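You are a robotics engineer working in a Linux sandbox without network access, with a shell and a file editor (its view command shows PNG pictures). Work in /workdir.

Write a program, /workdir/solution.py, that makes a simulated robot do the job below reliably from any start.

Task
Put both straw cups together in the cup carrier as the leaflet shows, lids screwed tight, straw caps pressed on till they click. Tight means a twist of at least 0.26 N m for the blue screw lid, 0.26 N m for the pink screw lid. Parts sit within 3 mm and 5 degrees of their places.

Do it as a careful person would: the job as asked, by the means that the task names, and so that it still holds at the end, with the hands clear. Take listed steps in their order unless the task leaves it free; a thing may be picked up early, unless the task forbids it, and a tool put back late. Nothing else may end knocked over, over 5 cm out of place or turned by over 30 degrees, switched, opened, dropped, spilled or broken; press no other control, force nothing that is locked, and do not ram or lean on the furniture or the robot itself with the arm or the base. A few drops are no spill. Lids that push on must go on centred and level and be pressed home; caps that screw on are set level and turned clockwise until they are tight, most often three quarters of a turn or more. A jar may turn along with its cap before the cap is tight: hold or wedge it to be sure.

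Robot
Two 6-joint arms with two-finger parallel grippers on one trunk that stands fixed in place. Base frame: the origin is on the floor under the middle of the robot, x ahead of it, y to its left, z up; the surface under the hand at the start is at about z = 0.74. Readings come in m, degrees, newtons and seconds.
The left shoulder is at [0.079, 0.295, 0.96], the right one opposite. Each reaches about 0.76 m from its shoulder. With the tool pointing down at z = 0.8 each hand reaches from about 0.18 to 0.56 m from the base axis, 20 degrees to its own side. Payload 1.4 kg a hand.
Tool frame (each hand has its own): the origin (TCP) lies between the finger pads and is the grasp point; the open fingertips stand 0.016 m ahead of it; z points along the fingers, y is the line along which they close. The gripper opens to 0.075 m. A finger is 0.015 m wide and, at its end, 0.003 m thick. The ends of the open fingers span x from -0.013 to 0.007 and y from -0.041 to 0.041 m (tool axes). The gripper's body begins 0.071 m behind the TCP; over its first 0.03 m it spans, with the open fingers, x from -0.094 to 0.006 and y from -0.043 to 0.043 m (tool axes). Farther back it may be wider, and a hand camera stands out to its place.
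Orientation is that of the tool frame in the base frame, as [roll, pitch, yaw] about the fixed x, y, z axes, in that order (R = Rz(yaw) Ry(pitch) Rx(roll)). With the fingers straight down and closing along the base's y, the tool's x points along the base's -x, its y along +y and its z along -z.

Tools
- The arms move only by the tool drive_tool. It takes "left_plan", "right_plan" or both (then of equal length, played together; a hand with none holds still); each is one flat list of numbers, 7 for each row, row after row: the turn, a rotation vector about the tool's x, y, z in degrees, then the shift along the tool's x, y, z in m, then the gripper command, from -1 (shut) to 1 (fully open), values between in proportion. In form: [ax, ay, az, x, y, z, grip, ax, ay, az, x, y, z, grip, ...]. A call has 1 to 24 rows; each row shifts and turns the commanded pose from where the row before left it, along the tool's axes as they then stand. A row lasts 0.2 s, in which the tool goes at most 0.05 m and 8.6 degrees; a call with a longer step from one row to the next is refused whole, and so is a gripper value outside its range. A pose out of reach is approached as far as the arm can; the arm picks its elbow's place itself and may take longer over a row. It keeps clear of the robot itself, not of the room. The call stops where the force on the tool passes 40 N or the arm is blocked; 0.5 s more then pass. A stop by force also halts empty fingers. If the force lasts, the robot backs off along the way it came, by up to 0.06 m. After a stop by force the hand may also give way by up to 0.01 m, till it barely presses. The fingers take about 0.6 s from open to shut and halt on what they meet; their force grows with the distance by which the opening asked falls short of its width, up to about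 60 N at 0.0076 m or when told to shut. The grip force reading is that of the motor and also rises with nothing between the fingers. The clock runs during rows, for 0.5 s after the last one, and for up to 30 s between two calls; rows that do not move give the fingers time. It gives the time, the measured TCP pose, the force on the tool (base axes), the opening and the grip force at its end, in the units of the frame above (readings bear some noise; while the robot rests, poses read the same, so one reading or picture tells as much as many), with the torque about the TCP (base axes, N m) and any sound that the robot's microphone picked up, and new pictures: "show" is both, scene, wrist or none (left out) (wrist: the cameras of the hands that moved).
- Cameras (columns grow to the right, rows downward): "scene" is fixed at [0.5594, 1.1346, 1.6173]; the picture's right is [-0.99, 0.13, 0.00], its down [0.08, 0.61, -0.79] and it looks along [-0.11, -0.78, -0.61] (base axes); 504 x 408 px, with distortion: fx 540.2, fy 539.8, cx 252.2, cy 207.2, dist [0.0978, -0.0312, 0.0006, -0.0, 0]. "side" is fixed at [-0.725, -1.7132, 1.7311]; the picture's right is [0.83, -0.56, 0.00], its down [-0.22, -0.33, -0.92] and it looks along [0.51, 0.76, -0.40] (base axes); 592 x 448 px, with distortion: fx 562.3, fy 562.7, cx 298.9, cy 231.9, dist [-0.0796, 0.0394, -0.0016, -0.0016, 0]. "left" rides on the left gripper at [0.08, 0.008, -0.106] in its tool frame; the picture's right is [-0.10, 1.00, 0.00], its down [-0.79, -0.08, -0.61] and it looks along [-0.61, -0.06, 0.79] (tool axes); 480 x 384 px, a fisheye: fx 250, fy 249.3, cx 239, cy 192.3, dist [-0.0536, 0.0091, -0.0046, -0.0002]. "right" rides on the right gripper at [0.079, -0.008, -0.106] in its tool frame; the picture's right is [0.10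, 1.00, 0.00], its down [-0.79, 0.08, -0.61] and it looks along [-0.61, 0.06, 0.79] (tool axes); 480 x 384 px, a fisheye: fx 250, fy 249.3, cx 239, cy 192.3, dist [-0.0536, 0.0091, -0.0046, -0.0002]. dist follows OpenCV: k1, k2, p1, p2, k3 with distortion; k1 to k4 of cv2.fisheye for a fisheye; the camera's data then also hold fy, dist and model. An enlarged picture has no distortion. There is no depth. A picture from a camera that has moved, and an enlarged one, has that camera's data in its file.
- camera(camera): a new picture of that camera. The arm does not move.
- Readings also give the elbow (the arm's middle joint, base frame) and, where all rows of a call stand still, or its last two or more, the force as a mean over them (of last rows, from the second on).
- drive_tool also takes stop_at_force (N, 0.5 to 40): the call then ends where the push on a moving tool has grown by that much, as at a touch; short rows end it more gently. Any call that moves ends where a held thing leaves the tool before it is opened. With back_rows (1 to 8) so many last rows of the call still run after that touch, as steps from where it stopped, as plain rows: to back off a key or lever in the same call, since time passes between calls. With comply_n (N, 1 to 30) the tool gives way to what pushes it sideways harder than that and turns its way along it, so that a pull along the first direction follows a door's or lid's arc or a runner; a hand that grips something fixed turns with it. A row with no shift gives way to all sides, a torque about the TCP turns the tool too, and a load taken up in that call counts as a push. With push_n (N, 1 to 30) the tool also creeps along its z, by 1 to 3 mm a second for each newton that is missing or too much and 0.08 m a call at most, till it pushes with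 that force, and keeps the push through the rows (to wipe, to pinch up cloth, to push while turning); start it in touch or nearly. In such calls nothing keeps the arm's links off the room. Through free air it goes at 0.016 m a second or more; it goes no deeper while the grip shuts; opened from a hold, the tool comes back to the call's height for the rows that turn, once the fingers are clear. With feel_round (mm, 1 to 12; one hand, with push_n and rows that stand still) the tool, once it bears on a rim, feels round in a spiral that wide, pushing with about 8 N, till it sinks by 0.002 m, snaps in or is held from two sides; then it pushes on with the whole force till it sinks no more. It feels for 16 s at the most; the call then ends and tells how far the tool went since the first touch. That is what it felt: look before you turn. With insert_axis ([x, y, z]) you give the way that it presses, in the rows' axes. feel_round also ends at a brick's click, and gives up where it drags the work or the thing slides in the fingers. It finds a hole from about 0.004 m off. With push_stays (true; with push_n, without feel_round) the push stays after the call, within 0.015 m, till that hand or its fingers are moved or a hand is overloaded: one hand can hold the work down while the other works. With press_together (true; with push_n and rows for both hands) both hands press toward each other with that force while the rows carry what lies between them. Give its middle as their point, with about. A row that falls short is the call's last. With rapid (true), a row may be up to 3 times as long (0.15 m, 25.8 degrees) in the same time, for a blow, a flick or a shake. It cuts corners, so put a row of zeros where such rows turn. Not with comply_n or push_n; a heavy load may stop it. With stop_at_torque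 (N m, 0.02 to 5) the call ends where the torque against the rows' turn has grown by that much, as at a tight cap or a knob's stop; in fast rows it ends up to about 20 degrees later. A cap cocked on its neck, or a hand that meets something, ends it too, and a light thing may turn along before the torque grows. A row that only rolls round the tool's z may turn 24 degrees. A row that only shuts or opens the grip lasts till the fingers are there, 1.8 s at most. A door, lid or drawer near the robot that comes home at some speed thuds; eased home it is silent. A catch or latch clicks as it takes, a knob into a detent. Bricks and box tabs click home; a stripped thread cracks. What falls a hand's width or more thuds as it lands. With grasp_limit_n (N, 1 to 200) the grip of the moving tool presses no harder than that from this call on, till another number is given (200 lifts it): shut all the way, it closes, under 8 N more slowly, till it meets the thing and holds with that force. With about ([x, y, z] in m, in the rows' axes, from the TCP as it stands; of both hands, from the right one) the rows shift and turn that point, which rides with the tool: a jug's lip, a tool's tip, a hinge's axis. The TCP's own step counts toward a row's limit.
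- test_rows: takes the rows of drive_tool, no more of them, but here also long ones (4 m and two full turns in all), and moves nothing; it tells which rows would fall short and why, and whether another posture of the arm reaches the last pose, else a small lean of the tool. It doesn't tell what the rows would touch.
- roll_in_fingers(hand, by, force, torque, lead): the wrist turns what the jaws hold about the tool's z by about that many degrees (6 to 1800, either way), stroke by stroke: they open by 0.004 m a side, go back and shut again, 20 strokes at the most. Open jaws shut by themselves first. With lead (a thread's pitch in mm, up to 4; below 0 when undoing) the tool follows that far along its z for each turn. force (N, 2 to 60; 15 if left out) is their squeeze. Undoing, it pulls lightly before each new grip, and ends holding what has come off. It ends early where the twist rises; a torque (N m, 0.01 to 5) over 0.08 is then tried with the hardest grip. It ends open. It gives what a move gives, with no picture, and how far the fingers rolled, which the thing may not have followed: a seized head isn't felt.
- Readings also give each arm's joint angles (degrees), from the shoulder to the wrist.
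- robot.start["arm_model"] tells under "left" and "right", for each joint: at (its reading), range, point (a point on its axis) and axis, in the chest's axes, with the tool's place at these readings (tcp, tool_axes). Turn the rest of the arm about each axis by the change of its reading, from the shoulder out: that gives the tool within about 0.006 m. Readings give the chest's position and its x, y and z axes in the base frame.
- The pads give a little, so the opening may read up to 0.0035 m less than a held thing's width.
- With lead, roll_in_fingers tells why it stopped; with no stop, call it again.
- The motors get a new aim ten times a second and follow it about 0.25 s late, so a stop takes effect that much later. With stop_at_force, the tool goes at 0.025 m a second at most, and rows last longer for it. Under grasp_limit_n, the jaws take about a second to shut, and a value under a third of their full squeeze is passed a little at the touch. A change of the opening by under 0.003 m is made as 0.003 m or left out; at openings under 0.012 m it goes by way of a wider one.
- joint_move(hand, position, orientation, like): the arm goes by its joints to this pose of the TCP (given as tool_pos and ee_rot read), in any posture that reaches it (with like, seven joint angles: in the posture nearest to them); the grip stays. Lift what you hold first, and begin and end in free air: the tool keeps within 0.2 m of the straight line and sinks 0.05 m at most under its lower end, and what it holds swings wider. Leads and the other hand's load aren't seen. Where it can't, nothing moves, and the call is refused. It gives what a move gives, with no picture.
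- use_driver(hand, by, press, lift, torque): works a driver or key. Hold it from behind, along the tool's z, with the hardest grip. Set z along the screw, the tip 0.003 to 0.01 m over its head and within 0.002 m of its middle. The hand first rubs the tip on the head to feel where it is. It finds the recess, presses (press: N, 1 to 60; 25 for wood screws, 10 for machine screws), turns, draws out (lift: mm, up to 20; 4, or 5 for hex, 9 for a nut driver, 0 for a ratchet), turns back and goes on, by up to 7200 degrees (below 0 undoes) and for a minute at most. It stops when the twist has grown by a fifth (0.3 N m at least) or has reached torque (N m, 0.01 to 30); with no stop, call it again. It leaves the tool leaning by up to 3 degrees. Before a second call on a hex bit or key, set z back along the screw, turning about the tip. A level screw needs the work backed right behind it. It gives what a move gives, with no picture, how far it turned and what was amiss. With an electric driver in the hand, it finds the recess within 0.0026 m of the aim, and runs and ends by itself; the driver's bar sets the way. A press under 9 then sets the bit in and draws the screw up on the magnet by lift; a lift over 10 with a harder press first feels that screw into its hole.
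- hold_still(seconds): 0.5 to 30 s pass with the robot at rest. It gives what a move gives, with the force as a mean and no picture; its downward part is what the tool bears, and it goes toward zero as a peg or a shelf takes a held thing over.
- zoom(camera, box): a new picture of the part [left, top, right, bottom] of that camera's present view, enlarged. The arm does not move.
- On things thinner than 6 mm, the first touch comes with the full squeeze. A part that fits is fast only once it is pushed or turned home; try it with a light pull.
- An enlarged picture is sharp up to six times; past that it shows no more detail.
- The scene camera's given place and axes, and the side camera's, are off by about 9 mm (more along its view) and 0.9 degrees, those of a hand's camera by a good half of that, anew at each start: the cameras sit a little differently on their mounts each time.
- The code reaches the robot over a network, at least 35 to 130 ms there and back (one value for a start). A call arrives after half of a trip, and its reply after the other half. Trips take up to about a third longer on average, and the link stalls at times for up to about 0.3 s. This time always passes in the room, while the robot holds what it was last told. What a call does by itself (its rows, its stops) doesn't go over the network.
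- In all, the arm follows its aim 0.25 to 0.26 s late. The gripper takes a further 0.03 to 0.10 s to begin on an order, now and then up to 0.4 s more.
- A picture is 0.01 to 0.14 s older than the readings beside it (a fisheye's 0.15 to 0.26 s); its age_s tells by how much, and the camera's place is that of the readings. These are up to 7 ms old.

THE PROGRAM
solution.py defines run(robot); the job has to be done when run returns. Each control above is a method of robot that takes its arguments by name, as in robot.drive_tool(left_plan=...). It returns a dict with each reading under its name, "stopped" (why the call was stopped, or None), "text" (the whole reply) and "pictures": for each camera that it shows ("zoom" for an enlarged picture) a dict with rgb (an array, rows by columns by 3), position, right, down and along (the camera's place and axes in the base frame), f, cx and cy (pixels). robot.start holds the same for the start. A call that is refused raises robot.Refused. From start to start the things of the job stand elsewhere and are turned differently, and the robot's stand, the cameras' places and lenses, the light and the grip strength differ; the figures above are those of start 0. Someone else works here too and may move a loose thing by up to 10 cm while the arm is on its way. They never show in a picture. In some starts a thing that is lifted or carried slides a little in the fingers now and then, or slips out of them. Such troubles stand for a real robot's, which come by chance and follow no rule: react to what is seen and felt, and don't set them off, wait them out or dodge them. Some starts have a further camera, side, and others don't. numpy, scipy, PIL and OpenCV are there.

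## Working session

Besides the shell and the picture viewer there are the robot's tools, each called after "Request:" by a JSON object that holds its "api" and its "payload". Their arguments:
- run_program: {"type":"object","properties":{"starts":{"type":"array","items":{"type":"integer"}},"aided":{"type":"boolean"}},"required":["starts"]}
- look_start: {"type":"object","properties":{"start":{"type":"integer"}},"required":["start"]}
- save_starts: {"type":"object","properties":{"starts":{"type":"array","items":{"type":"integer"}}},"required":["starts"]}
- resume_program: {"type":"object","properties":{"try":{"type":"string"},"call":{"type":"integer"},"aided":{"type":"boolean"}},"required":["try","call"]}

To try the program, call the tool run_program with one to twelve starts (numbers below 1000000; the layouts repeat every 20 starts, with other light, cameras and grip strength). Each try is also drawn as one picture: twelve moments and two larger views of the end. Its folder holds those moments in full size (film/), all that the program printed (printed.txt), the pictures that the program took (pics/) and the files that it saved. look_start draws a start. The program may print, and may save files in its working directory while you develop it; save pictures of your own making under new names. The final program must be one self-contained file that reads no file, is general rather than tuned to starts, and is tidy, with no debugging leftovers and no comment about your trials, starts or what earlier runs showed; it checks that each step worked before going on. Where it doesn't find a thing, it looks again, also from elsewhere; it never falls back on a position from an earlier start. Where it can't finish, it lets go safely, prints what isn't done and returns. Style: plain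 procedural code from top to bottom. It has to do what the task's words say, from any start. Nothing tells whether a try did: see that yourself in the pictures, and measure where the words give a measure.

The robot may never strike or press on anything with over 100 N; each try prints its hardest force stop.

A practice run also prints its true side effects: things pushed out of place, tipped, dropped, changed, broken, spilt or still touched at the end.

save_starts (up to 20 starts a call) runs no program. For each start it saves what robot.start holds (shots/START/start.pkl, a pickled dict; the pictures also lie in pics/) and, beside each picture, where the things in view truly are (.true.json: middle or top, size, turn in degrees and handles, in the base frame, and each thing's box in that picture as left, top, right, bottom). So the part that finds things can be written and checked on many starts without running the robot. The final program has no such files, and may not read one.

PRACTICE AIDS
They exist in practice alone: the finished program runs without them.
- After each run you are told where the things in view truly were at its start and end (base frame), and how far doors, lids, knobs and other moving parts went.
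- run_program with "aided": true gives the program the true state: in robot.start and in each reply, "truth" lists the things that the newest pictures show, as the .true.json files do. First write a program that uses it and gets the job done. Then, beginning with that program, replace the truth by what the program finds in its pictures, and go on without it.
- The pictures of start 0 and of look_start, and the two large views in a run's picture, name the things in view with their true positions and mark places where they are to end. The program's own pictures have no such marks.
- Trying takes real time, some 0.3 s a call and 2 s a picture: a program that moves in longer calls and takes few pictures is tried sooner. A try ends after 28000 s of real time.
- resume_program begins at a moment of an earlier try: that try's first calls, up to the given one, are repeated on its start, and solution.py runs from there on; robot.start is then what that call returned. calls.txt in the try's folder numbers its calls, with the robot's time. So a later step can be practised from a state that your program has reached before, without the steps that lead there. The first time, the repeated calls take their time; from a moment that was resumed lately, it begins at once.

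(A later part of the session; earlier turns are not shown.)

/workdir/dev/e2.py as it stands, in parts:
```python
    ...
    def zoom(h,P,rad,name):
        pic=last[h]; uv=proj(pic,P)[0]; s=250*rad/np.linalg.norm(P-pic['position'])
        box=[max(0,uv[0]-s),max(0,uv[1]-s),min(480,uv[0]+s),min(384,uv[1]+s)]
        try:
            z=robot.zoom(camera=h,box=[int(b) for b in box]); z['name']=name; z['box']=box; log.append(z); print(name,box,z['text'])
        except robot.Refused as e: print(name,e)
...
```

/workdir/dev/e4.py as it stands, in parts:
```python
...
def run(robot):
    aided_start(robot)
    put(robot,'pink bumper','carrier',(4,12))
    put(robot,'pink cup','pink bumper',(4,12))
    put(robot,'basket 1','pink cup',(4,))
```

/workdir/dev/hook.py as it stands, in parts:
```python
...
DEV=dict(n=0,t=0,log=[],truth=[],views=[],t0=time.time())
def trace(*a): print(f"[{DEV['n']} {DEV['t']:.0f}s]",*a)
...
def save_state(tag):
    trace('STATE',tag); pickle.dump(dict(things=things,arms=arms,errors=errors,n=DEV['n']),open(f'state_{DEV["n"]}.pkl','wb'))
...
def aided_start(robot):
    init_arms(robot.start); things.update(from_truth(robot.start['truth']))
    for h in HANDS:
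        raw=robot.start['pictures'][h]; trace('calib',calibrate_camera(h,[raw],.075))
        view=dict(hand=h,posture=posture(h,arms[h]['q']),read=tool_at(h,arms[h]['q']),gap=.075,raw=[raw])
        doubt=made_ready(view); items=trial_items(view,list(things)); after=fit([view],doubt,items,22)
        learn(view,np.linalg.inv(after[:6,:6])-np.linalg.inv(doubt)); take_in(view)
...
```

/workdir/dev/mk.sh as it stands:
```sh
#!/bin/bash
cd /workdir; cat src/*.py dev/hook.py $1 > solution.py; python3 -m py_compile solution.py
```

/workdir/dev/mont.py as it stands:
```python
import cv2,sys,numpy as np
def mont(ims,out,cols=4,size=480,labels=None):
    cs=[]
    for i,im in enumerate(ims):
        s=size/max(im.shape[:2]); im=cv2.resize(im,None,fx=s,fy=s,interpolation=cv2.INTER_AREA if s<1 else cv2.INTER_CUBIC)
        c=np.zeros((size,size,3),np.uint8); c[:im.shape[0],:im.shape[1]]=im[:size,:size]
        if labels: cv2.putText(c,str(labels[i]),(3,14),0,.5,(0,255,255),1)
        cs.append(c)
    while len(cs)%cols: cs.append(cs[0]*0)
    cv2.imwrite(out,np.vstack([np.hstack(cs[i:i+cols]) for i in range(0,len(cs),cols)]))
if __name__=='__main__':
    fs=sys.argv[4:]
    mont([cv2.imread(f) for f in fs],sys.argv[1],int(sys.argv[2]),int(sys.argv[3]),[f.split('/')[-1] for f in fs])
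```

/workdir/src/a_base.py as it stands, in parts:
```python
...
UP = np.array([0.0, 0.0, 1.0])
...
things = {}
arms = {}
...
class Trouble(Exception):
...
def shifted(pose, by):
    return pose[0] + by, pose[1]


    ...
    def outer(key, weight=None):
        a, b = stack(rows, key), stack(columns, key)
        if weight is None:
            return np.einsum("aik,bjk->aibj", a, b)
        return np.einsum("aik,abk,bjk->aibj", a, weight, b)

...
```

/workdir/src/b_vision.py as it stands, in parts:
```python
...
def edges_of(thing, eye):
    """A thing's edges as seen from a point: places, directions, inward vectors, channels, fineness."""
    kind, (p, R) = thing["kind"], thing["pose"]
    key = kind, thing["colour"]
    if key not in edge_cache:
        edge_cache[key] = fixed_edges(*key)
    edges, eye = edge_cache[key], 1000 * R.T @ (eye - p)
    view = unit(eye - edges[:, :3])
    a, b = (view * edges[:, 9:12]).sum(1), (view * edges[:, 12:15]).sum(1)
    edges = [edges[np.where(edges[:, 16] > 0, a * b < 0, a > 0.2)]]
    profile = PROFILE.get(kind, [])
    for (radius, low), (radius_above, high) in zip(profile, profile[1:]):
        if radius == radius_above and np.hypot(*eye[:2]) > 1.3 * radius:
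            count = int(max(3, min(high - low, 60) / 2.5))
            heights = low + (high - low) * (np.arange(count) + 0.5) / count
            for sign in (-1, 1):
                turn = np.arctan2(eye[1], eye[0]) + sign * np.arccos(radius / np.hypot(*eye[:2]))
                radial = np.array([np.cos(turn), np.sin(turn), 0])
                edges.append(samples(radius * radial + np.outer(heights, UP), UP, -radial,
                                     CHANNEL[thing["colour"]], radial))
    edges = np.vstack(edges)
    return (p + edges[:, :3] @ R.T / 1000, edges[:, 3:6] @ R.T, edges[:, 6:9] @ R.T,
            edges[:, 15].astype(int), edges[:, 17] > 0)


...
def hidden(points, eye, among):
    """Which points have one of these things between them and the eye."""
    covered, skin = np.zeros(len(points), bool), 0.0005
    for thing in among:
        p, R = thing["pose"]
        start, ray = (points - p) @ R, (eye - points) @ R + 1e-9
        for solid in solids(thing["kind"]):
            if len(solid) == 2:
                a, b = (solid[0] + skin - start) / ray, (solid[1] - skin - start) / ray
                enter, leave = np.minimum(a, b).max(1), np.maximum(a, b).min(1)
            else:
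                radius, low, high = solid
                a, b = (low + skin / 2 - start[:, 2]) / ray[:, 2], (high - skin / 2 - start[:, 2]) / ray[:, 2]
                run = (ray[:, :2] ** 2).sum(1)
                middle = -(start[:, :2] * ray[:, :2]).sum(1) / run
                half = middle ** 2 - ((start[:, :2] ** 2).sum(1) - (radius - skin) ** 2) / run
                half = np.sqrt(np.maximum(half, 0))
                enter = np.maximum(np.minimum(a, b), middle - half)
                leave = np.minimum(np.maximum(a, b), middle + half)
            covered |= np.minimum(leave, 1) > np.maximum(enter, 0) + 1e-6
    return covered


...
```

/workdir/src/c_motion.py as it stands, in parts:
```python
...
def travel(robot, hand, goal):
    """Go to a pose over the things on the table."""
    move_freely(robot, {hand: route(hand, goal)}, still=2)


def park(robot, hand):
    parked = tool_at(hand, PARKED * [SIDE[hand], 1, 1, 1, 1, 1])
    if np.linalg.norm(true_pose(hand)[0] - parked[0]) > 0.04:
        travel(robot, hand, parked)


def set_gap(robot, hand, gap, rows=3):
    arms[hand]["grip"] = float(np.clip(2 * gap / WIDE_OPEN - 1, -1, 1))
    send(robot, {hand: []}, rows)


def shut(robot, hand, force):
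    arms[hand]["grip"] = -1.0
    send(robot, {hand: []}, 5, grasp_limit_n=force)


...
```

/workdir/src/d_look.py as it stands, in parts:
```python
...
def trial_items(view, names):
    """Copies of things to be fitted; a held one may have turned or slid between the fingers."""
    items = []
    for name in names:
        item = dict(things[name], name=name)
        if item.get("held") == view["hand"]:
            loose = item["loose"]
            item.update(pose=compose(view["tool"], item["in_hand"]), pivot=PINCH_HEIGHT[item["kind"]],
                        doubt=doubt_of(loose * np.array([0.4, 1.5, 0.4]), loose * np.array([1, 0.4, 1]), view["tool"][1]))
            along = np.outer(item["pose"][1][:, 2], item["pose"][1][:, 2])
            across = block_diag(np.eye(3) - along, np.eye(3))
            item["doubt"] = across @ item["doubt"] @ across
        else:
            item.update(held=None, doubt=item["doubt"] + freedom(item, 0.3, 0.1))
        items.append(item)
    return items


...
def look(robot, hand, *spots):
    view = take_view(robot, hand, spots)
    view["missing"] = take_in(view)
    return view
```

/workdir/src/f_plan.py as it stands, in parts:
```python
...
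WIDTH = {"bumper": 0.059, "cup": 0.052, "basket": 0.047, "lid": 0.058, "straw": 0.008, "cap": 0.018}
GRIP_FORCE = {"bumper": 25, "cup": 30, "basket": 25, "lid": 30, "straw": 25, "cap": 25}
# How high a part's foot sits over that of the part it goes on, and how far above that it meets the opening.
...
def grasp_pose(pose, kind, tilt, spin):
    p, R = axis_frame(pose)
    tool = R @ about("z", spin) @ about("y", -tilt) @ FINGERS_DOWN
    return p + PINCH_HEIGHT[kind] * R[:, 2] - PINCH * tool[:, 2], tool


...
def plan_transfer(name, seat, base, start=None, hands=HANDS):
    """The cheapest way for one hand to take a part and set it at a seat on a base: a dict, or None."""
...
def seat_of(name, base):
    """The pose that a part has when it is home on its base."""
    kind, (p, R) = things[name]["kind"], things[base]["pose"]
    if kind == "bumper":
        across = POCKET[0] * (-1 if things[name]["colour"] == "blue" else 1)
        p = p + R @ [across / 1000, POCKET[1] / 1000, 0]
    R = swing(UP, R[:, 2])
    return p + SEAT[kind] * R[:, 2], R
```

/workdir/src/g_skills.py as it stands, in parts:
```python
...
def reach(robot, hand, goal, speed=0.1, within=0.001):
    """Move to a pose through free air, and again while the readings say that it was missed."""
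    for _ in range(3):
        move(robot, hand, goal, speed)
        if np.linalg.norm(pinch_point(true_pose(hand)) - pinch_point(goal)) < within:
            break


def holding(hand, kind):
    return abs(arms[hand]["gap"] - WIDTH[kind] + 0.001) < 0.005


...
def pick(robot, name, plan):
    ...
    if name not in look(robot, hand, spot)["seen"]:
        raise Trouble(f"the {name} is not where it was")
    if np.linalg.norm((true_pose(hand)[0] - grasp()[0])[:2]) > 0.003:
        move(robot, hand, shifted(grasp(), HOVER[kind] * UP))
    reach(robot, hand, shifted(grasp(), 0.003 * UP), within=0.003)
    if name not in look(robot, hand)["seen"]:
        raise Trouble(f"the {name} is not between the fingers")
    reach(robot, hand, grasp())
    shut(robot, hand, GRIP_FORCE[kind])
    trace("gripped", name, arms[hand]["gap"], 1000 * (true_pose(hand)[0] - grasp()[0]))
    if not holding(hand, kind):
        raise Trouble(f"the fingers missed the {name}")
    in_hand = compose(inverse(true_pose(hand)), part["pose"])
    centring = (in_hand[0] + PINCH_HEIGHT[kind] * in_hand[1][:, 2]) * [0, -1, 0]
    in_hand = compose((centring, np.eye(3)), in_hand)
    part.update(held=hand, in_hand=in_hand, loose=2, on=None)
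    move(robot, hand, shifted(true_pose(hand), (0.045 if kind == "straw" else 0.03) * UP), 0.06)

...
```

Request:
{"api": "run_program", "payload": {"starts": [5], "aided": true}}

```text
start 5: the program crashed; ended at 19 s after 11 calls; force stops 0; side effects: sc pink boot is still touched; picture: runs/006_start5/film.png
truly, at the start (base frame, m): cup carrier middle [0.452, -0.14, 0.748], turned -90.0 degrees; blue bumper middle [0.394, 0.027, 0.756], turned 171.0 degrees; blue cup middle [0.245, -0.013, 0.787], turned -27.0 degrees; fruit basket middle [0.591, 0.222, 0.779], turned -90.0 degrees; blue straw middle [0.555, -0.178, 0.81], turned 13.0 degrees; pink bumper middle [0.392, -0.474, 0.756], turned 13.0 degrees; pink cup middle [0.494, -0.336, 0.787], turned -178.0 degrees; fruit basket middle [0.351, -0.365, 0.779], turned -154.0 degrees; pink straw middle [0.569, -0.237, 0.81], turned 13.0 degrees; blue screw lid middle [0.434, 0.191, 0.755], turned 141.0 degrees; blue straw cap middle [0.594, -0.058, 0.749], turned 21.0 degrees; pink screw lid middle [0.32, -0.282, 0.755], turned -159.0 degrees; pink straw cap middle [0.717, -0.339, 0.749], turned 11.0 degrees; straw stand middle [0.562, -0.208, 0.76], turned -77.0 degrees
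truly, at the end (base frame, m): cup carrier middle [0.452, -0.14, 0.748], turned -90.0 degrees; blue bumper middle [0.394, 0.027, 0.756], turned 171.0 degrees; blue cup middle [0.245, -0.013, 0.787], turned -27.0 degrees; fruit basket middle [0.591, 0.222, 0.779], turned -90.0 degrees; blue straw middle [0.555, -0.178, 0.81], turned 13.0 degrees; pink bumper middle [0.392, -0.473, 0.756], turned 14.0 degrees; pink cup middle [0.494, -0.336, 0.787], turned -178.0 degrees; fruit basket middle [0.274, -0.378, 0.779], turned -155.0 degrees; pink straw middle [0.569, -0.237, 0.81], turned 13.0 degrees; blue screw lid middle [0.434, 0.191, 0.755], turned 141.0 degrees; blue straw cap middle [0.594, -0.058, 0.749], turned 21.0 degrees; pink screw lid middle [0.32, -0.282, 0.755], turned -159.0 degrees; pink straw cap middle [0.717, -0.339, 0.749], turned 11.0 degrees; straw stand middle [0.562, -0.208, 0.76], turned -77.0 degrees; glasses case middle [0.78, -0.64, 0.76], turned -78.0 degrees
[0 0s] calib 1.0
[0 0s]   look l innov [-0. -0.  0. -0.  0. -0.] carrier:272/0.9 bbumper:146/0.8 bcup:175/0.8 pbumper:104/0.7 pcup:224/0.6 bk2:156/0.7 blid:99/0.7 bcap:42/1.0 plid:125/0.7 
[0 0s] calib 0.984375
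[0 0s]   look r innov [0. 0. 0. 0. 0. 0.] carrier:294/1.0 bbumper:145/0.8 bcup:228/0.5 bk1:158/0.6 bstraw:85/0.8 pbumper:146/0.7 pcup:24/0.8 bk2:145/1.0 pstraw:75/0.4 blid:126/0.8 plid:128/0.6 pcap:41/0.7 stand:56/0.9 
[0 0s] pink bumper {'hand': 'right', 'tilt': 15, 'spin': -30, 'place_spin': 15, 'cost': 0.019305115838663737}
[4 8s]   look r innov [ 0.9  0.1  0.3 -2.7  4.2  0.9] pbumper:292/0.7 pcup:228/0.7 MISSING ['basket 2']
[7 11s]   look r innov [-0.1  0.  -0.1  0.1 -0.4  0.3] pbumper:146/0.7 pcup:158/0.8 MISSING ['basket 2']
[11 18s] gripped pink bumper 0.0332 [1.76 0.62 1.3 ]
[11 18s] real 43
Traceback (most recent call last):
  File "solution.py", line 1195, in run
    try: f(robot)
         ~^^^^^^^
  File "solution.py", line 1222, in run
    put(robot,'pink bumper','carrier',(4,12))
    ~~~^^^^^^^^^^^^^^^^^^^^^^^^^^^^^^^^^^^^^^
  File "solution.py", line 1204, in put
    pick(robot,name,plan)
    ~~~~^^^^^^^^^^^^^^^^^
  File "solution.py", line 1091, in pick
    raise Trouble(f"the fingers missed the {name}")
<run_path>.Trouble: the fingers missed the pink bumper
```

```bash
cd /workdir && cat runs/006_start5/calls.txt | cut -c1-200; ls runs/006_start5 runs/006_start5/film; python3 - <<'EOF'
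import pickle
for n,name,r,aim in pickle.load(open('runs/006_start5/log.pkl','rb')):
    if 'right_tool_pos' in r: print(n,r['time_s'],r['right_tool_pos'],r['right_ee_rot'],r['right_finger_gap'],r['right_finger_force'],r['right_ft_force'])
EOF
python3 dev/mont.py v/z.png 2 700 runs/006_start5/look_004.jpg runs/006_start5/look_007.jpg $(ls runs/006_start5/film/* | tail -2)
```

```text
1 4.9 s drive_tool
2 7.8 s drive_tool
3 7.9 s camera
4 8.1 s zoom
5 9.4 s drive_tool
6 11.1 s drive_tool
7 11.2 s camera
8 12.5 s drive_tool
9 13.5 s drive_tool
10 14.6 s drive_tool
11 18.5 s drive_tool
runs/006_start5:
calls.txt
film
film.png
log.pkl
look_000.jpg
look_004.jpg
look_007.jpg
pics
printed.txt
solution.py
view_000.pkl
view_004.pkl
view_007.pkl

runs/006_start5/film:
00_0s.png
01_0s.png
02_8s.png
03_8s.png
04_8s.png
05_8s.png
06_14s.png
07_14s.png
08_14s.png
09_14s.png
10_19s.png
11_19s.png
1 4.9 [0.3261, -0.2214, 0.9781] [179.4, 0.2, -179.8] 0.075 0.0 [0.1, -0.5, -0.4]
2 7.8 [0.3837, -0.4758, 0.8136] [-177.9, 15.8, 152.4] 0.075 0.1 [0.0, 0.7, 2.2]
5 9.4 [0.3883, -0.4774, 0.8131] [-177.7, 16.6, 152.8] 0.075 0.1 [-1.1, 0.9, 0.1]
6 11.1 [0.3879, -0.4791, 0.7775] [-177.4, 16.6, 152.6] 0.075 0.0 [0.1, -0.6, 2.1]
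8 12.5 [0.3875, -0.4775, 0.7717] [-177.8, 16.3, 152.4] 0.075 0.0 [1.3, -0.8, 1.8]
9 13.5 [0.3877, -0.479, 0.774] [-177.5, 16.6, 152.7] 0.075 0.1 [-2.0, 1.2, -0.3]
10 14.6 [0.3893, -0.4782, 0.7744] [-177.7, 16.6, 152.6] 0.075 0.1 [-3.1, 2.0, 1.9]
11 18.5 [0.3898, -0.4777, 0.7745] [-177.9, 16.6, 152.4] 0.0332 21.0 [-1.9, 1.2, 0.8]
```

View /workdir/v/z.png

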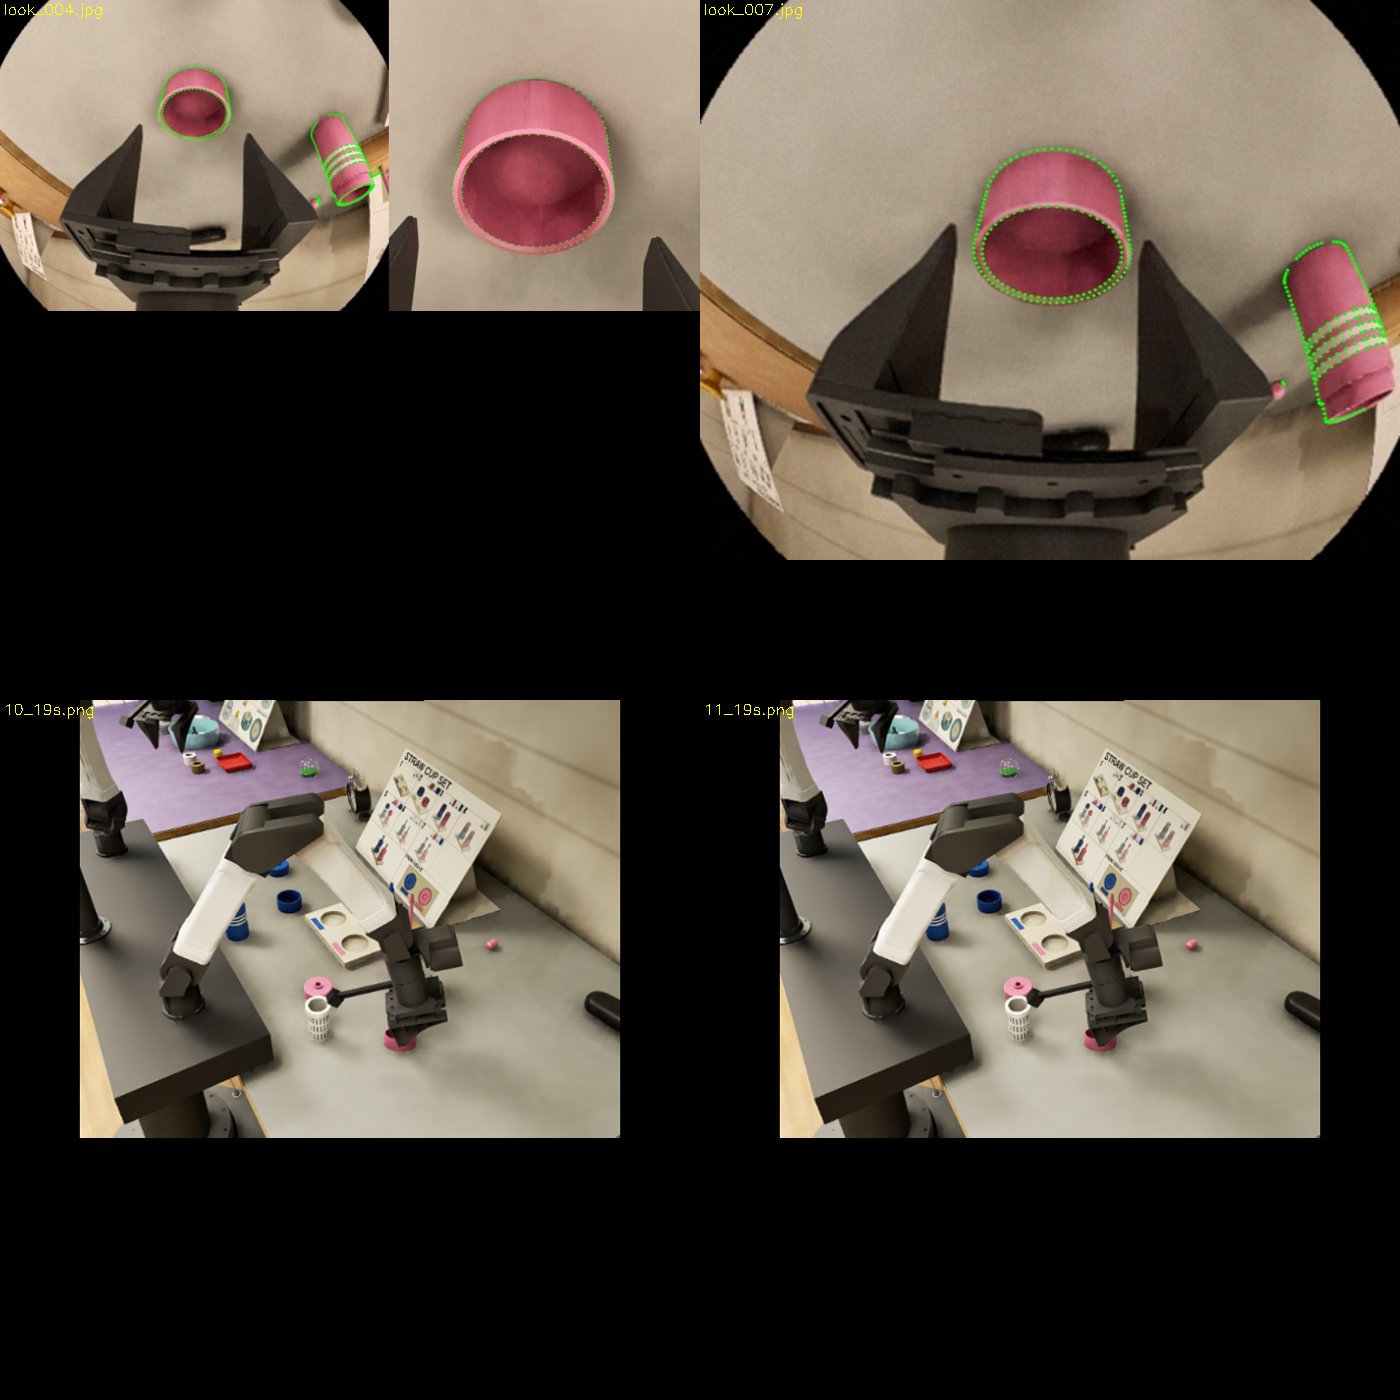

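```bash
cd /workdir && cat > dev/e5.py <<'EOF'
@guarded
def run(robot):
    aided_start(robot); name='pink bumper'; base='carrier'; kind='bumper'; part=things[name]
    plan=plan_transfer(name,seat_of(name,base),base,hands=['right']); hand='right'
    grasp=lambda:grasp_pose(part["pose"], kind, plan["tilt"], plan["spin"])
    park(robot,'left'); travel(robot,hand,shifted(grasp(),.04*UP)); look(robot,hand)
    reach(robot,hand,grasp(),within=.003); look(robot,hand); reach(robot,hand,grasp()); save_state('at grasp')
    ims=[]
    for g in (.062,.058,.055,.052,.046,.036):
        set_gap(robot,hand,g); trace(g,arms[hand]['gap'],DEV['log'][-1][2]['right_finger_force'])
        ims.append(robot.zoom(camera=hand,box=[160,70,320,230])['pictures']['zoom']['rgb'][:,:,::-1])
    cv2.imwrite('squash.jpg',np.vstack([np.hstack(ims[:3]),np.hstack(ims[3:])]))
EOF
dev/mk.sh dev/e5.py
```

```text
(no output)
```

Request:
{"api": "run_program", "payload": {"starts": [5], "aided": true}}

```text
start 5: the program crashed; ended at 22 s after 17 calls; force stops 0; side effects: sc pink boot is still touched; picture: runs/007_start5/film.png
truly, at the start (base frame, m): cup carrier middle [0.452, -0.14, 0.748], turned -90.0 degrees; blue bumper middle [0.394, 0.027, 0.756], turned 171.0 degrees; blue cup middle [0.245, -0.013, 0.787], turned -27.0 degrees; fruit basket middle [0.591, 0.222, 0.779], turned -90.0 degrees; blue straw middle [0.555, -0.178, 0.81], turned 13.0 degrees; pink bumper middle [0.392, -0.474, 0.756], turned 13.0 degrees; pink cup middle [0.494, -0.336, 0.787], turned -178.0 degrees; fruit basket middle [0.351, -0.365, 0.779], turned -154.0 degrees; pink straw middle [0.569, -0.237, 0.81], turned 13.0 degrees; blue screw lid middle [0.434, 0.191, 0.755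], turned 141.0 degrees; blue straw cap middle [0.594, -0.058, 0.749], turned 21.0 degrees; pink screw lid middle [0.32, -0.282, 0.755], turned -159.0 degrees; pink straw cap middle [0.717, -0.339, 0.749], turned 11.0 degrees; straw stand middle [0.562, -0.208, 0.76], turned -77.0 degrees
truly, at the end (base frame, m): cup carrier middle [0.452, -0.14, 0.748], turned -90.0 degrees; blue bumper middle [0.394, 0.027, 0.756], turned 171.0 degrees; blue cup middle [0.245, -0.013, 0.787], turned -27.0 degrees; fruit basket middle [0.591, 0.222, 0.779], turned -90.0 degrees; blue straw middle [0.555, -0.178, 0.81], turned 13.0 degrees; pink bumper middle [0.392, -0.475, 0.756], turned 14.0 degrees; pink cup middle [0.494, -0.336, 0.787], turned -178.0 degrees; fruit basket middle [0.351, -0.365, 0.779], turned -154.0 degrees; pink straw middle [0.569, -0.237, 0.81], turned 13.0 degrees; blue screw lid middle [0.434, 0.191, 0.755], turned 141.0 degrees; blue straw cap middle [0.594, -0.058, 0.749], turned 21.0 degrees; pink screw lid middle [0.32, -0.282, 0.755], turned -159.0 degrees; pink straw cap middle [0.717, -0.339, 0.749], turned 11.0 degrees; straw stand middle [0.562, -0.208, 0.76], turned -77.0 degrees; glasses case middle [0.78, -0.64, 0.76], turned -78.0 degrees
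[0 0s] calib 1.0
[0 0s]   look l innov [-0. -0.  0. -0.  0. -0.] carrier:272/0.9 bbumper:146/0.8 bcup:175/0.8 pbumper:104/0.7 pcup:224/0.6 bk2:156/0.7 blid:99/0.7 bcap:42/1.0 plid:125/0.7 
[0 0s] calib 0.984375
[0 0s]   look r innov [0. 0. 0. 0. 0. 0.] carrier:294/1.0 bbumper:145/0.8 bcup:228/0.5 bk1:158/0.6 bstraw:85/0.8 pbumper:146/0.7 pcup:24/0.8 bk2:145/1.0 pstraw:75/0.4 blid:126/0.8 plid:128/0.6 pcap:41/0.7 stand:56/0.9 
[3 8s]   look r innov [ 0.9  0.   0.3 -2.4  4.1  0.5] pbumper:146/0.7 pcup:227/0.7 bk2:93/0.8 pcap:20/1.0 
[5 10s]   look r innov [ 0.  -0.1  0.1 -0.2 -0.3  0.2] pbumper:146/0.7 pcup:155/0.8 bk2:60/0.8 
[6 11s] STATE at grasp
[7 13s] 0.062 0.062 0.0
[9 14s] 0.058 0.0581 0.8
[11 16s] 0.055 0.055 1.5
[13 19s] 0.052 0.0528 2.5
[15 20s] 0.046 0.0462 3.3
[17 22s]    TEXT stopped in row 2 (right hand): the held thing left the tool; the commanded pose is now the measured one
[17 22s] real 64
Traceback (most recent call last):
  File "solution.py", line 1195, in run
    try: f(robot)
         ~^^^^^^^
  File "solution.py", line 1208, in run
    set_gap(robot,hand,g); trace(g,arms[hand]['gap'],DEV['log'][-1][2]['right_finger_force'])
    ~~~~~~~^^^^^^^^^^^^^^
  File "solution.py", line 831, in set_gap
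    send(robot, {hand: []}, rows)
    ~~~~^^^^^^^^^^^^^^^^^^^^^^^^^
  File "solution.py", line 759, in send
    raise Trouble(reply["stopped"])
<run_path>.Trouble: stopped in row 2 (right hand): the held thing left the tool; the commanded pose is now the measured one
```

View /workdir/runs/007_start5/squash.jpg

```text
The path /workdir/runs/007_start5/squash.jpg does not exist. Please provide a valid path.
```

```bash
cd /workdir && python3 dev/mont.py v/z.png 5 320 runs/007_start5/pics/*zoom.png; cat runs/007_start5/calls.txt | tr '\n' ';'
```

```text
1 5.0 s drive_tool;2 8.0 s drive_tool;3 8.1 s camera;4 9.9 s drive_tool;5 10.1 s camera;6 11.3 s drive_tool;7 12.8 s drive_tool;8 12.9 s zoom;9 14.4 s drive_tool;10 14.5 s zoom;11 16.5 s drive_tool;12 16.6 s zoom;13 18.6 s drive_tool;14 18.8 s zoom;15 20.5 s drive_tool;16 20.7 s zoom;17 22.4 s drive_tool;
```

View /workdir/v/z.png

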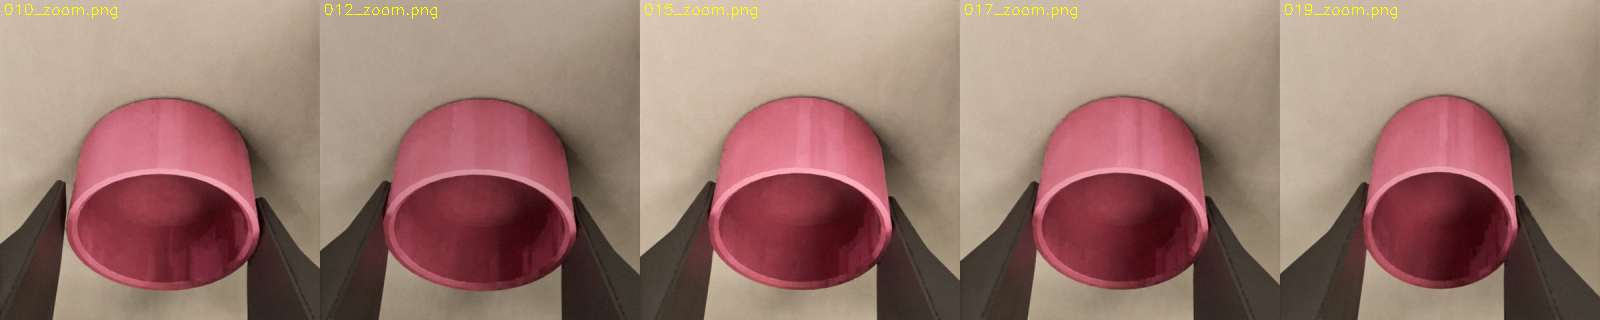

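```bash
cd /workdir && python3 - <<'EOF'
s=open('src/b_vision.py').read()
s=s.replace('''    edges = np.vstack(edges)
    return (p + edges[:, :3] @ R.T / 1000, edges[:, 3:6] @ R.T, edges[:, 6:9] @ R.T,
            edges[:, 15].astype(int), edges[:, 17] > 0)
''','''    edges = np.vstack(edges)
    return (p + edges[:, :3] @ (thing.get("squeeze", np.eye(3)) @ R).T / 1000, edges[:, 3:6] @ R.T,
            edges[:, 6:9] @ R.T, edges[:, 15].astype(int), edges[:, 17] > 0)
''')
s=s.replace('''        p, R = thing["pose"]
        start, ray = (points - p) @ R''','''        p, R = thing["pose"][0], np.linalg.inv(thing.get("squeeze", np.eye(3))) @ thing["pose"][1]
        start, ray = (points - p) @ R''')
open('src/b_vision.py','w').write(s)
s=open('src/d_look.py').read()
s=s.replace('''            item["doubt"] = across @ item["doubt"] @ across
''','''            item["doubt"] = across @ item["doubt"] @ across
            if item["kind"] == "bumper":
                jaws = view["tool"][1][:, 1]
                item["squeeze"] = np.eye(3) - np.outer(jaws, jaws) * max(0, 1 - view["gap"] / WIDTH["bumper"])
''')
open('src/d_look.py','w').write(s)
s=open('src/g_skills.py').read()
s=s.replace('''    shut(robot, hand, GRIP_FORCE[kind])
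''','''    if kind == "bumper":
        set_gap(robot, hand, BUMPER_SQUEEZED)
    else:
        shut(robot, hand, GRIP_FORCE[kind])
''')
s=s.replace('''    return abs(arms''','''    return kind == "bumper" or abs(arms''')
open('src/g_skills.py','w').write(s)
s=open('src/f_plan.py').read()
s=s.replace('GRIP_FORCE = {"bumper": 25, ','BUMPER_SQUEEZED = 0.051\nGRIP_FORCE = {')
open('src/f_plan.py','w').write(s)
s=open('dev/e4.py').read()
s=s.replace("'basket 1'","'basket 2'")
open('dev/e4.py','w').write(s)
EOF
dev/mk.sh dev/e4.py
```

```text
(no output)
```

Request:
{"api": "run_program", "payload": {"starts": [5], "aided": true}}

```text
start 5: the program crashed; ended at 53 s after 41 calls; force stops 0; side effects: sc carrier is still touched; sc pink boot is still touched; picture: runs/008_start5/film.png
truly, at the start (base frame, m): cup carrier middle [0.452, -0.14, 0.748], turned -90.0 degrees; blue bumper middle [0.394, 0.027, 0.756], turned 171.0 degrees; blue cup middle [0.245, -0.013, 0.787], turned -27.0 degrees; fruit basket middle [0.591, 0.222, 0.779], turned -90.0 degrees; blue straw middle [0.555, -0.178, 0.81], turned 13.0 degrees; pink bumper middle [0.392, -0.474, 0.756], turned 13.0 degrees; pink cup middle [0.494, -0.336, 0.787], turned -178.0 degrees; fruit basket middle [0.351, -0.365, 0.779], turned -154.0 degrees; pink straw middle [0.569, -0.237, 0.81], turned 13.0 degrees; blue screw lid middle [0.434, 0.191, 0.755], turned 141.0 degrees; blue straw cap middle [0.594, -0.058, 0.749], turned 21.0 degrees; pink screw lid middle [0.32, -0.282, 0.755], turned -159.0 degrees; pink straw cap middle [0.717, -0.339, 0.749], turned 11.0 degrees; straw stand middle [0.562, -0.208, 0.76], turned -77.0 degrees
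truly, at the end (base frame, m): cup carrier middle [0.522, -0.283, 0.864], turned -105.0 degrees; blue bumper middle [0.394, 0.027, 0.756], turned 171.0 degrees; blue cup middle [0.245, -0.013, 0.787], turned -27.0 degrees; fruit basket middle [0.591, 0.222, 0.779], turned -90.0 degrees; blue straw middle [0.558, -0.177, 0.81], turned 48.0 degrees; pink bumper middle [0.507, -0.332, 0.872], turned 46.0 degrees; pink cup middle [0.494, -0.336, 0.787], turned -178.0 degrees; fruit basket middle [0.351, -0.365, 0.779], turned -154.0 degrees; pink straw middle [0.573, -0.234, 0.81], turned 11.0 degrees; blue screw lid middle [0.434, 0.191, 0.755], turned 141.0 degrees; blue straw cap middle [0.594, -0.058, 0.749], turned 21.0 degrees; pink screw lid middle [0.32, -0.282, 0.755], turned -159.0 degrees; pink straw cap middle [0.717, -0.339, 0.749], turned 11.0 degrees; straw stand middle [0.564, -0.207, 0.76], turned -77.0 degrees; leaflet middle [0.749, -0.025, 0.873], turned -95.0 degrees; glasses case middle [0.78, -0.64, 0.76], turned -78.0 degrees

[28 32s]   look r innov [-0.  -0.   0.1 -0.   0.6  0.1] carrier:386/0.9 bbumper:86/1.0 pbumper:232/0.6 pcup:172/0.7 blid:35/1.0 pcap:26/0.7 stand:31/0.8 MISSING ['basket 1']
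[28 32s] align pink bumper [0.22 0.3  0.5 ] 0.1 in hand [ 6.61  0.01 33.76] ['basket 1']
[28 32s]      truth pink bumper [0.455, -0.191, 0.777] [0.76, 0.794] yaw 58.0 tilt 2
[28 32s] STATE aligned pink bumper
[29 34s] down to 0.007 [-1.6  -0.17  4.93] 0.1 F [-0.6 -0.6  0.9] T [-0.01  0.07  0.02] gap 0.0509
[30 36s] down to 0.000 [-2.31 -1.11  0.09] 0.5 F [-4.4 -0.5  0.8] T [ 0.06  0.01 -0.02] gap 0.0509
[31 38s] press 4 [-2.63 -1.53 -0.4 ] 0.5 F [-1.1  0.9  2.9] T [-0.02  0.01  0.03] gap 0.0509
[32 39s] press 12 [-10.16  -3.15 -10.31] 2.0 F [1.  1.4 4.8] T [-0.09  0.02  0.  ] gap 0.0509
[33 41s] unloaded [-9.1  -3.27 -9.33] 1.7 F [ 1.3  0.  -0.6] T [-0.02 -0.01 -0.04] gap 0.0508
[34 41s]   look r innov [-0.  -0.   0.2  0.5  1.   0. ] carrier:260/0.8 bbumper:74/0.8 pcup:120/0.8 blid:24/1.0 MISSING ['basket 1', 'pink bumper']
[34 41s]      truth pink bumper [0.452, -0.192, 0.761] [0.745, 0.777] yaw 60.0 tilt 0
[38 49s]   look r innov [-0.   0.1 -0.  -0.5  0.1 -0.9] bbumper:115/0.8 bk1:123/0.4 pcup:197/0.7 blid:47/0.9 stand:36/0.9 MISSING ['carrier', 'pink bumper']
[38 49s]      truth cup carrier [0.444, -0.144, 0.776] [0.765, 0.787] yaw -90.0 tilt 2
[38 49s]      truth pink bumper [0.446, -0.194, 0.789] [0.771, 0.806] yaw 61.0 tilt 2
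[38 49s] final [-8.57 -2.27 -9.33]
[38 49s] STATE placed pink bumper
[38 49s] pink cup {'hand': 'right', 'tilt': 10, 'spin': 0, 'place_spin': 15, 'cost': 0.010669431495940492}
[41 53s]   look r innov [ 0.4  1.3  1.  -5.4 -0.7 -5. ] pstraw:73/0.0 bcap:42/0.6 MISSING ['carrier', 'blue straw', 'pink bumper', 'pink cup', 'pink cap', 'stand', 'pink straw']
[41 53s] real 213
Traceback (most recent call last):
  File "solution.py", line 1202, in run
    try: f(robot)
         ~^^^^^^^
  File "solution.py", line 1230, in run
    put(robot,'pink cup','pink bumper',(4,12))
    ~~~^^^^^^^^^^^^^^^^^^^^^^^^^^^^^^^^^^^^^^^
  File "solution.py", line 1211, in put
    pick(robot,name,plan)
    ~~~~^^^^^^^^^^^^^^^^^
  File "solution.py", line 1085, in pick
    raise Trouble(f"the {name} is not where it was")
<run_path>.Trouble: the pink cup is not where it was
```

```bash
cd /workdir && sed -n 6,30p runs/008_start5/printed.txt | cut -c1-220; cd runs/008_start5; ls look*; python3 ../../dev/mont.py ../../v/z.png 2 700 look_028.jpg look_034.jpg look_038.jpg film/09*; python3 -c "
import cv2;a=cv2.imread('/workdir/v/z.png');cv2.imwrite('/workdir/v/z.png',a[:1250])"
```

```text
[4 8s]   look r innov [ 0.9  0.1  0.2 -2.6  4.   0.6] pbumper:292/0.7 pcup:227/0.7 bk2:99/0.7 
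[8 13s]   look r innov [-0.2 -0.1  0.   0.1 -0.6  0.2] pbumper:146/0.7 pcup:157/0.8 bk2:60/0.9 
[11 17s] gripped pink bumper 0.0509 [ 2.26 -0.71  2.15]
[15 23s]   look r innov [-0.3  0.1 -0.2  2.  -3.2 -0.4] carrier:399/0.9 bbumper:89/0.9 bk1:123/0.4 bstraw:22/0.7 pbumper:186/0.7 pcup:188/0.7 blid:38/1.0 pcap:35/0.9 stand:33/0.9 
[15 23s] align pink bumper [ 3.99 -0.91 12.81] 1.4 in hand [ 6.9   0.   33.78] []
[20 27s]   look r innov [-0.   0.2 -0.1 -0.2 -0.4 -1. ] carrier:386/0.9 bbumper:83/0.9 bk1:123/0.3 pbumper:232/0.6 pcup:172/0.7 blid:34/1.0 pcap:24/0.8 stand:31/0.9 
[20 27s] align pink bumper [ 0.7  -0.44 -1.1 ] 0.5 in hand [ 6.49  0.   33.81] []
[25 31s]   look r innov [-0.  -0.1 -0.   0.3 -0.2  0.2] carrier:392/0.9 bbumper:83/0.9 bk1:123/0.4 pbumper:218/0.6 pcup:172/0.7 blid:33/1.0 pcap:27/0.8 stand:32/0.8 
[25 31s] align pink bumper [2.67 0.51 1.78] 0.4 in hand [ 6.56 -0.05 33.89] []
[28 32s]   look r innov [-0.  -0.   0.1 -0.   0.6  0.1] carrier:386/0.9 bbumper:86/1.0 pbumper:232/0.6 pcup:172/0.7 blid:35/1.0 pcap:26/0.7 stand:31/0.8 MISSING ['basket 1']
[28 32s] align pink bumper [0.22 0.3  0.5 ] 0.1 in hand [ 6.61  0.01 33.76] ['basket 1']
[28 32s]      truth pink bumper [0.455, -0.191, 0.777] [0.76, 0.794] yaw 58.0 tilt 2
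[28 32s] STATE aligned pink bumper
[29 34s] down to 0.007 [-1.6  -0.17  4.93] 0.1 F [-0.6 -0.6  0.9] T [-0.01  0.07  0.02] gap 0.0509
[30 36s] down to 0.000 [-2.31 -1.11  0.09] 0.5 F [-4.4 -0.5  0.8] T [ 0.06  0.01 -0.02] gap 0.0509
[31 38s] press 4 [-2.63 -1.53 -0.4 ] 0.5 F [-1.1  0.9  2.9] T [-0.02  0.01  0.03] gap 0.0509
[32 39s] press 12 [-10.16  -3.15 -10.31] 2.0 F [1.  1.4 4.8] T [-0.09  0.02  0.  ] gap 0.0509
[33 41s] unloaded [-9.1  -3.27 -9.33] 1.7 F [ 1.3  0.  -0.6] T [-0.02 -0.01 -0.04] gap 0.0508
[34 41s]   look r innov [-0.  -0.   0.2  0.5  1.   0. ] carrier:260/0.8 bbumper:74/0.8 pcup:120/0.8 blid:24/1.0 MISSING ['basket 1', 'pink bumper']
[34 41s]      truth pink bumper [0.452, -0.192, 0.761] [0.745, 0.777] yaw 60.0 tilt 0
[38 49s]   look r innov [-0.   0.1 -0.  -0.5  0.1 -0.9] bbumper:115/0.8 bk1:123/0.4 pcup:197/0.7 blid:47/0.9 stand:36/0.9 MISSING ['carrier', 'pink bumper']
[38 49s]      truth cup carrier [0.444, -0.144, 0.776] [0.765, 0.787] yaw -90.0 tilt 2
[38 49s]      truth pink bumper [0.446, -0.194, 0.789] [0.771, 0.806] yaw 61.0 tilt 2
[38 49s] final [-8.57 -2.27 -9.33]
[38 49s] STATE placed pink bumper
look_000.jpg
look_004.jpg
look_008.jpg
look_015.jpg
look_020.jpg
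look_025.jpg
look_028.jpg
look_034.jpg
look_038.jpg
look_041.jpg
```

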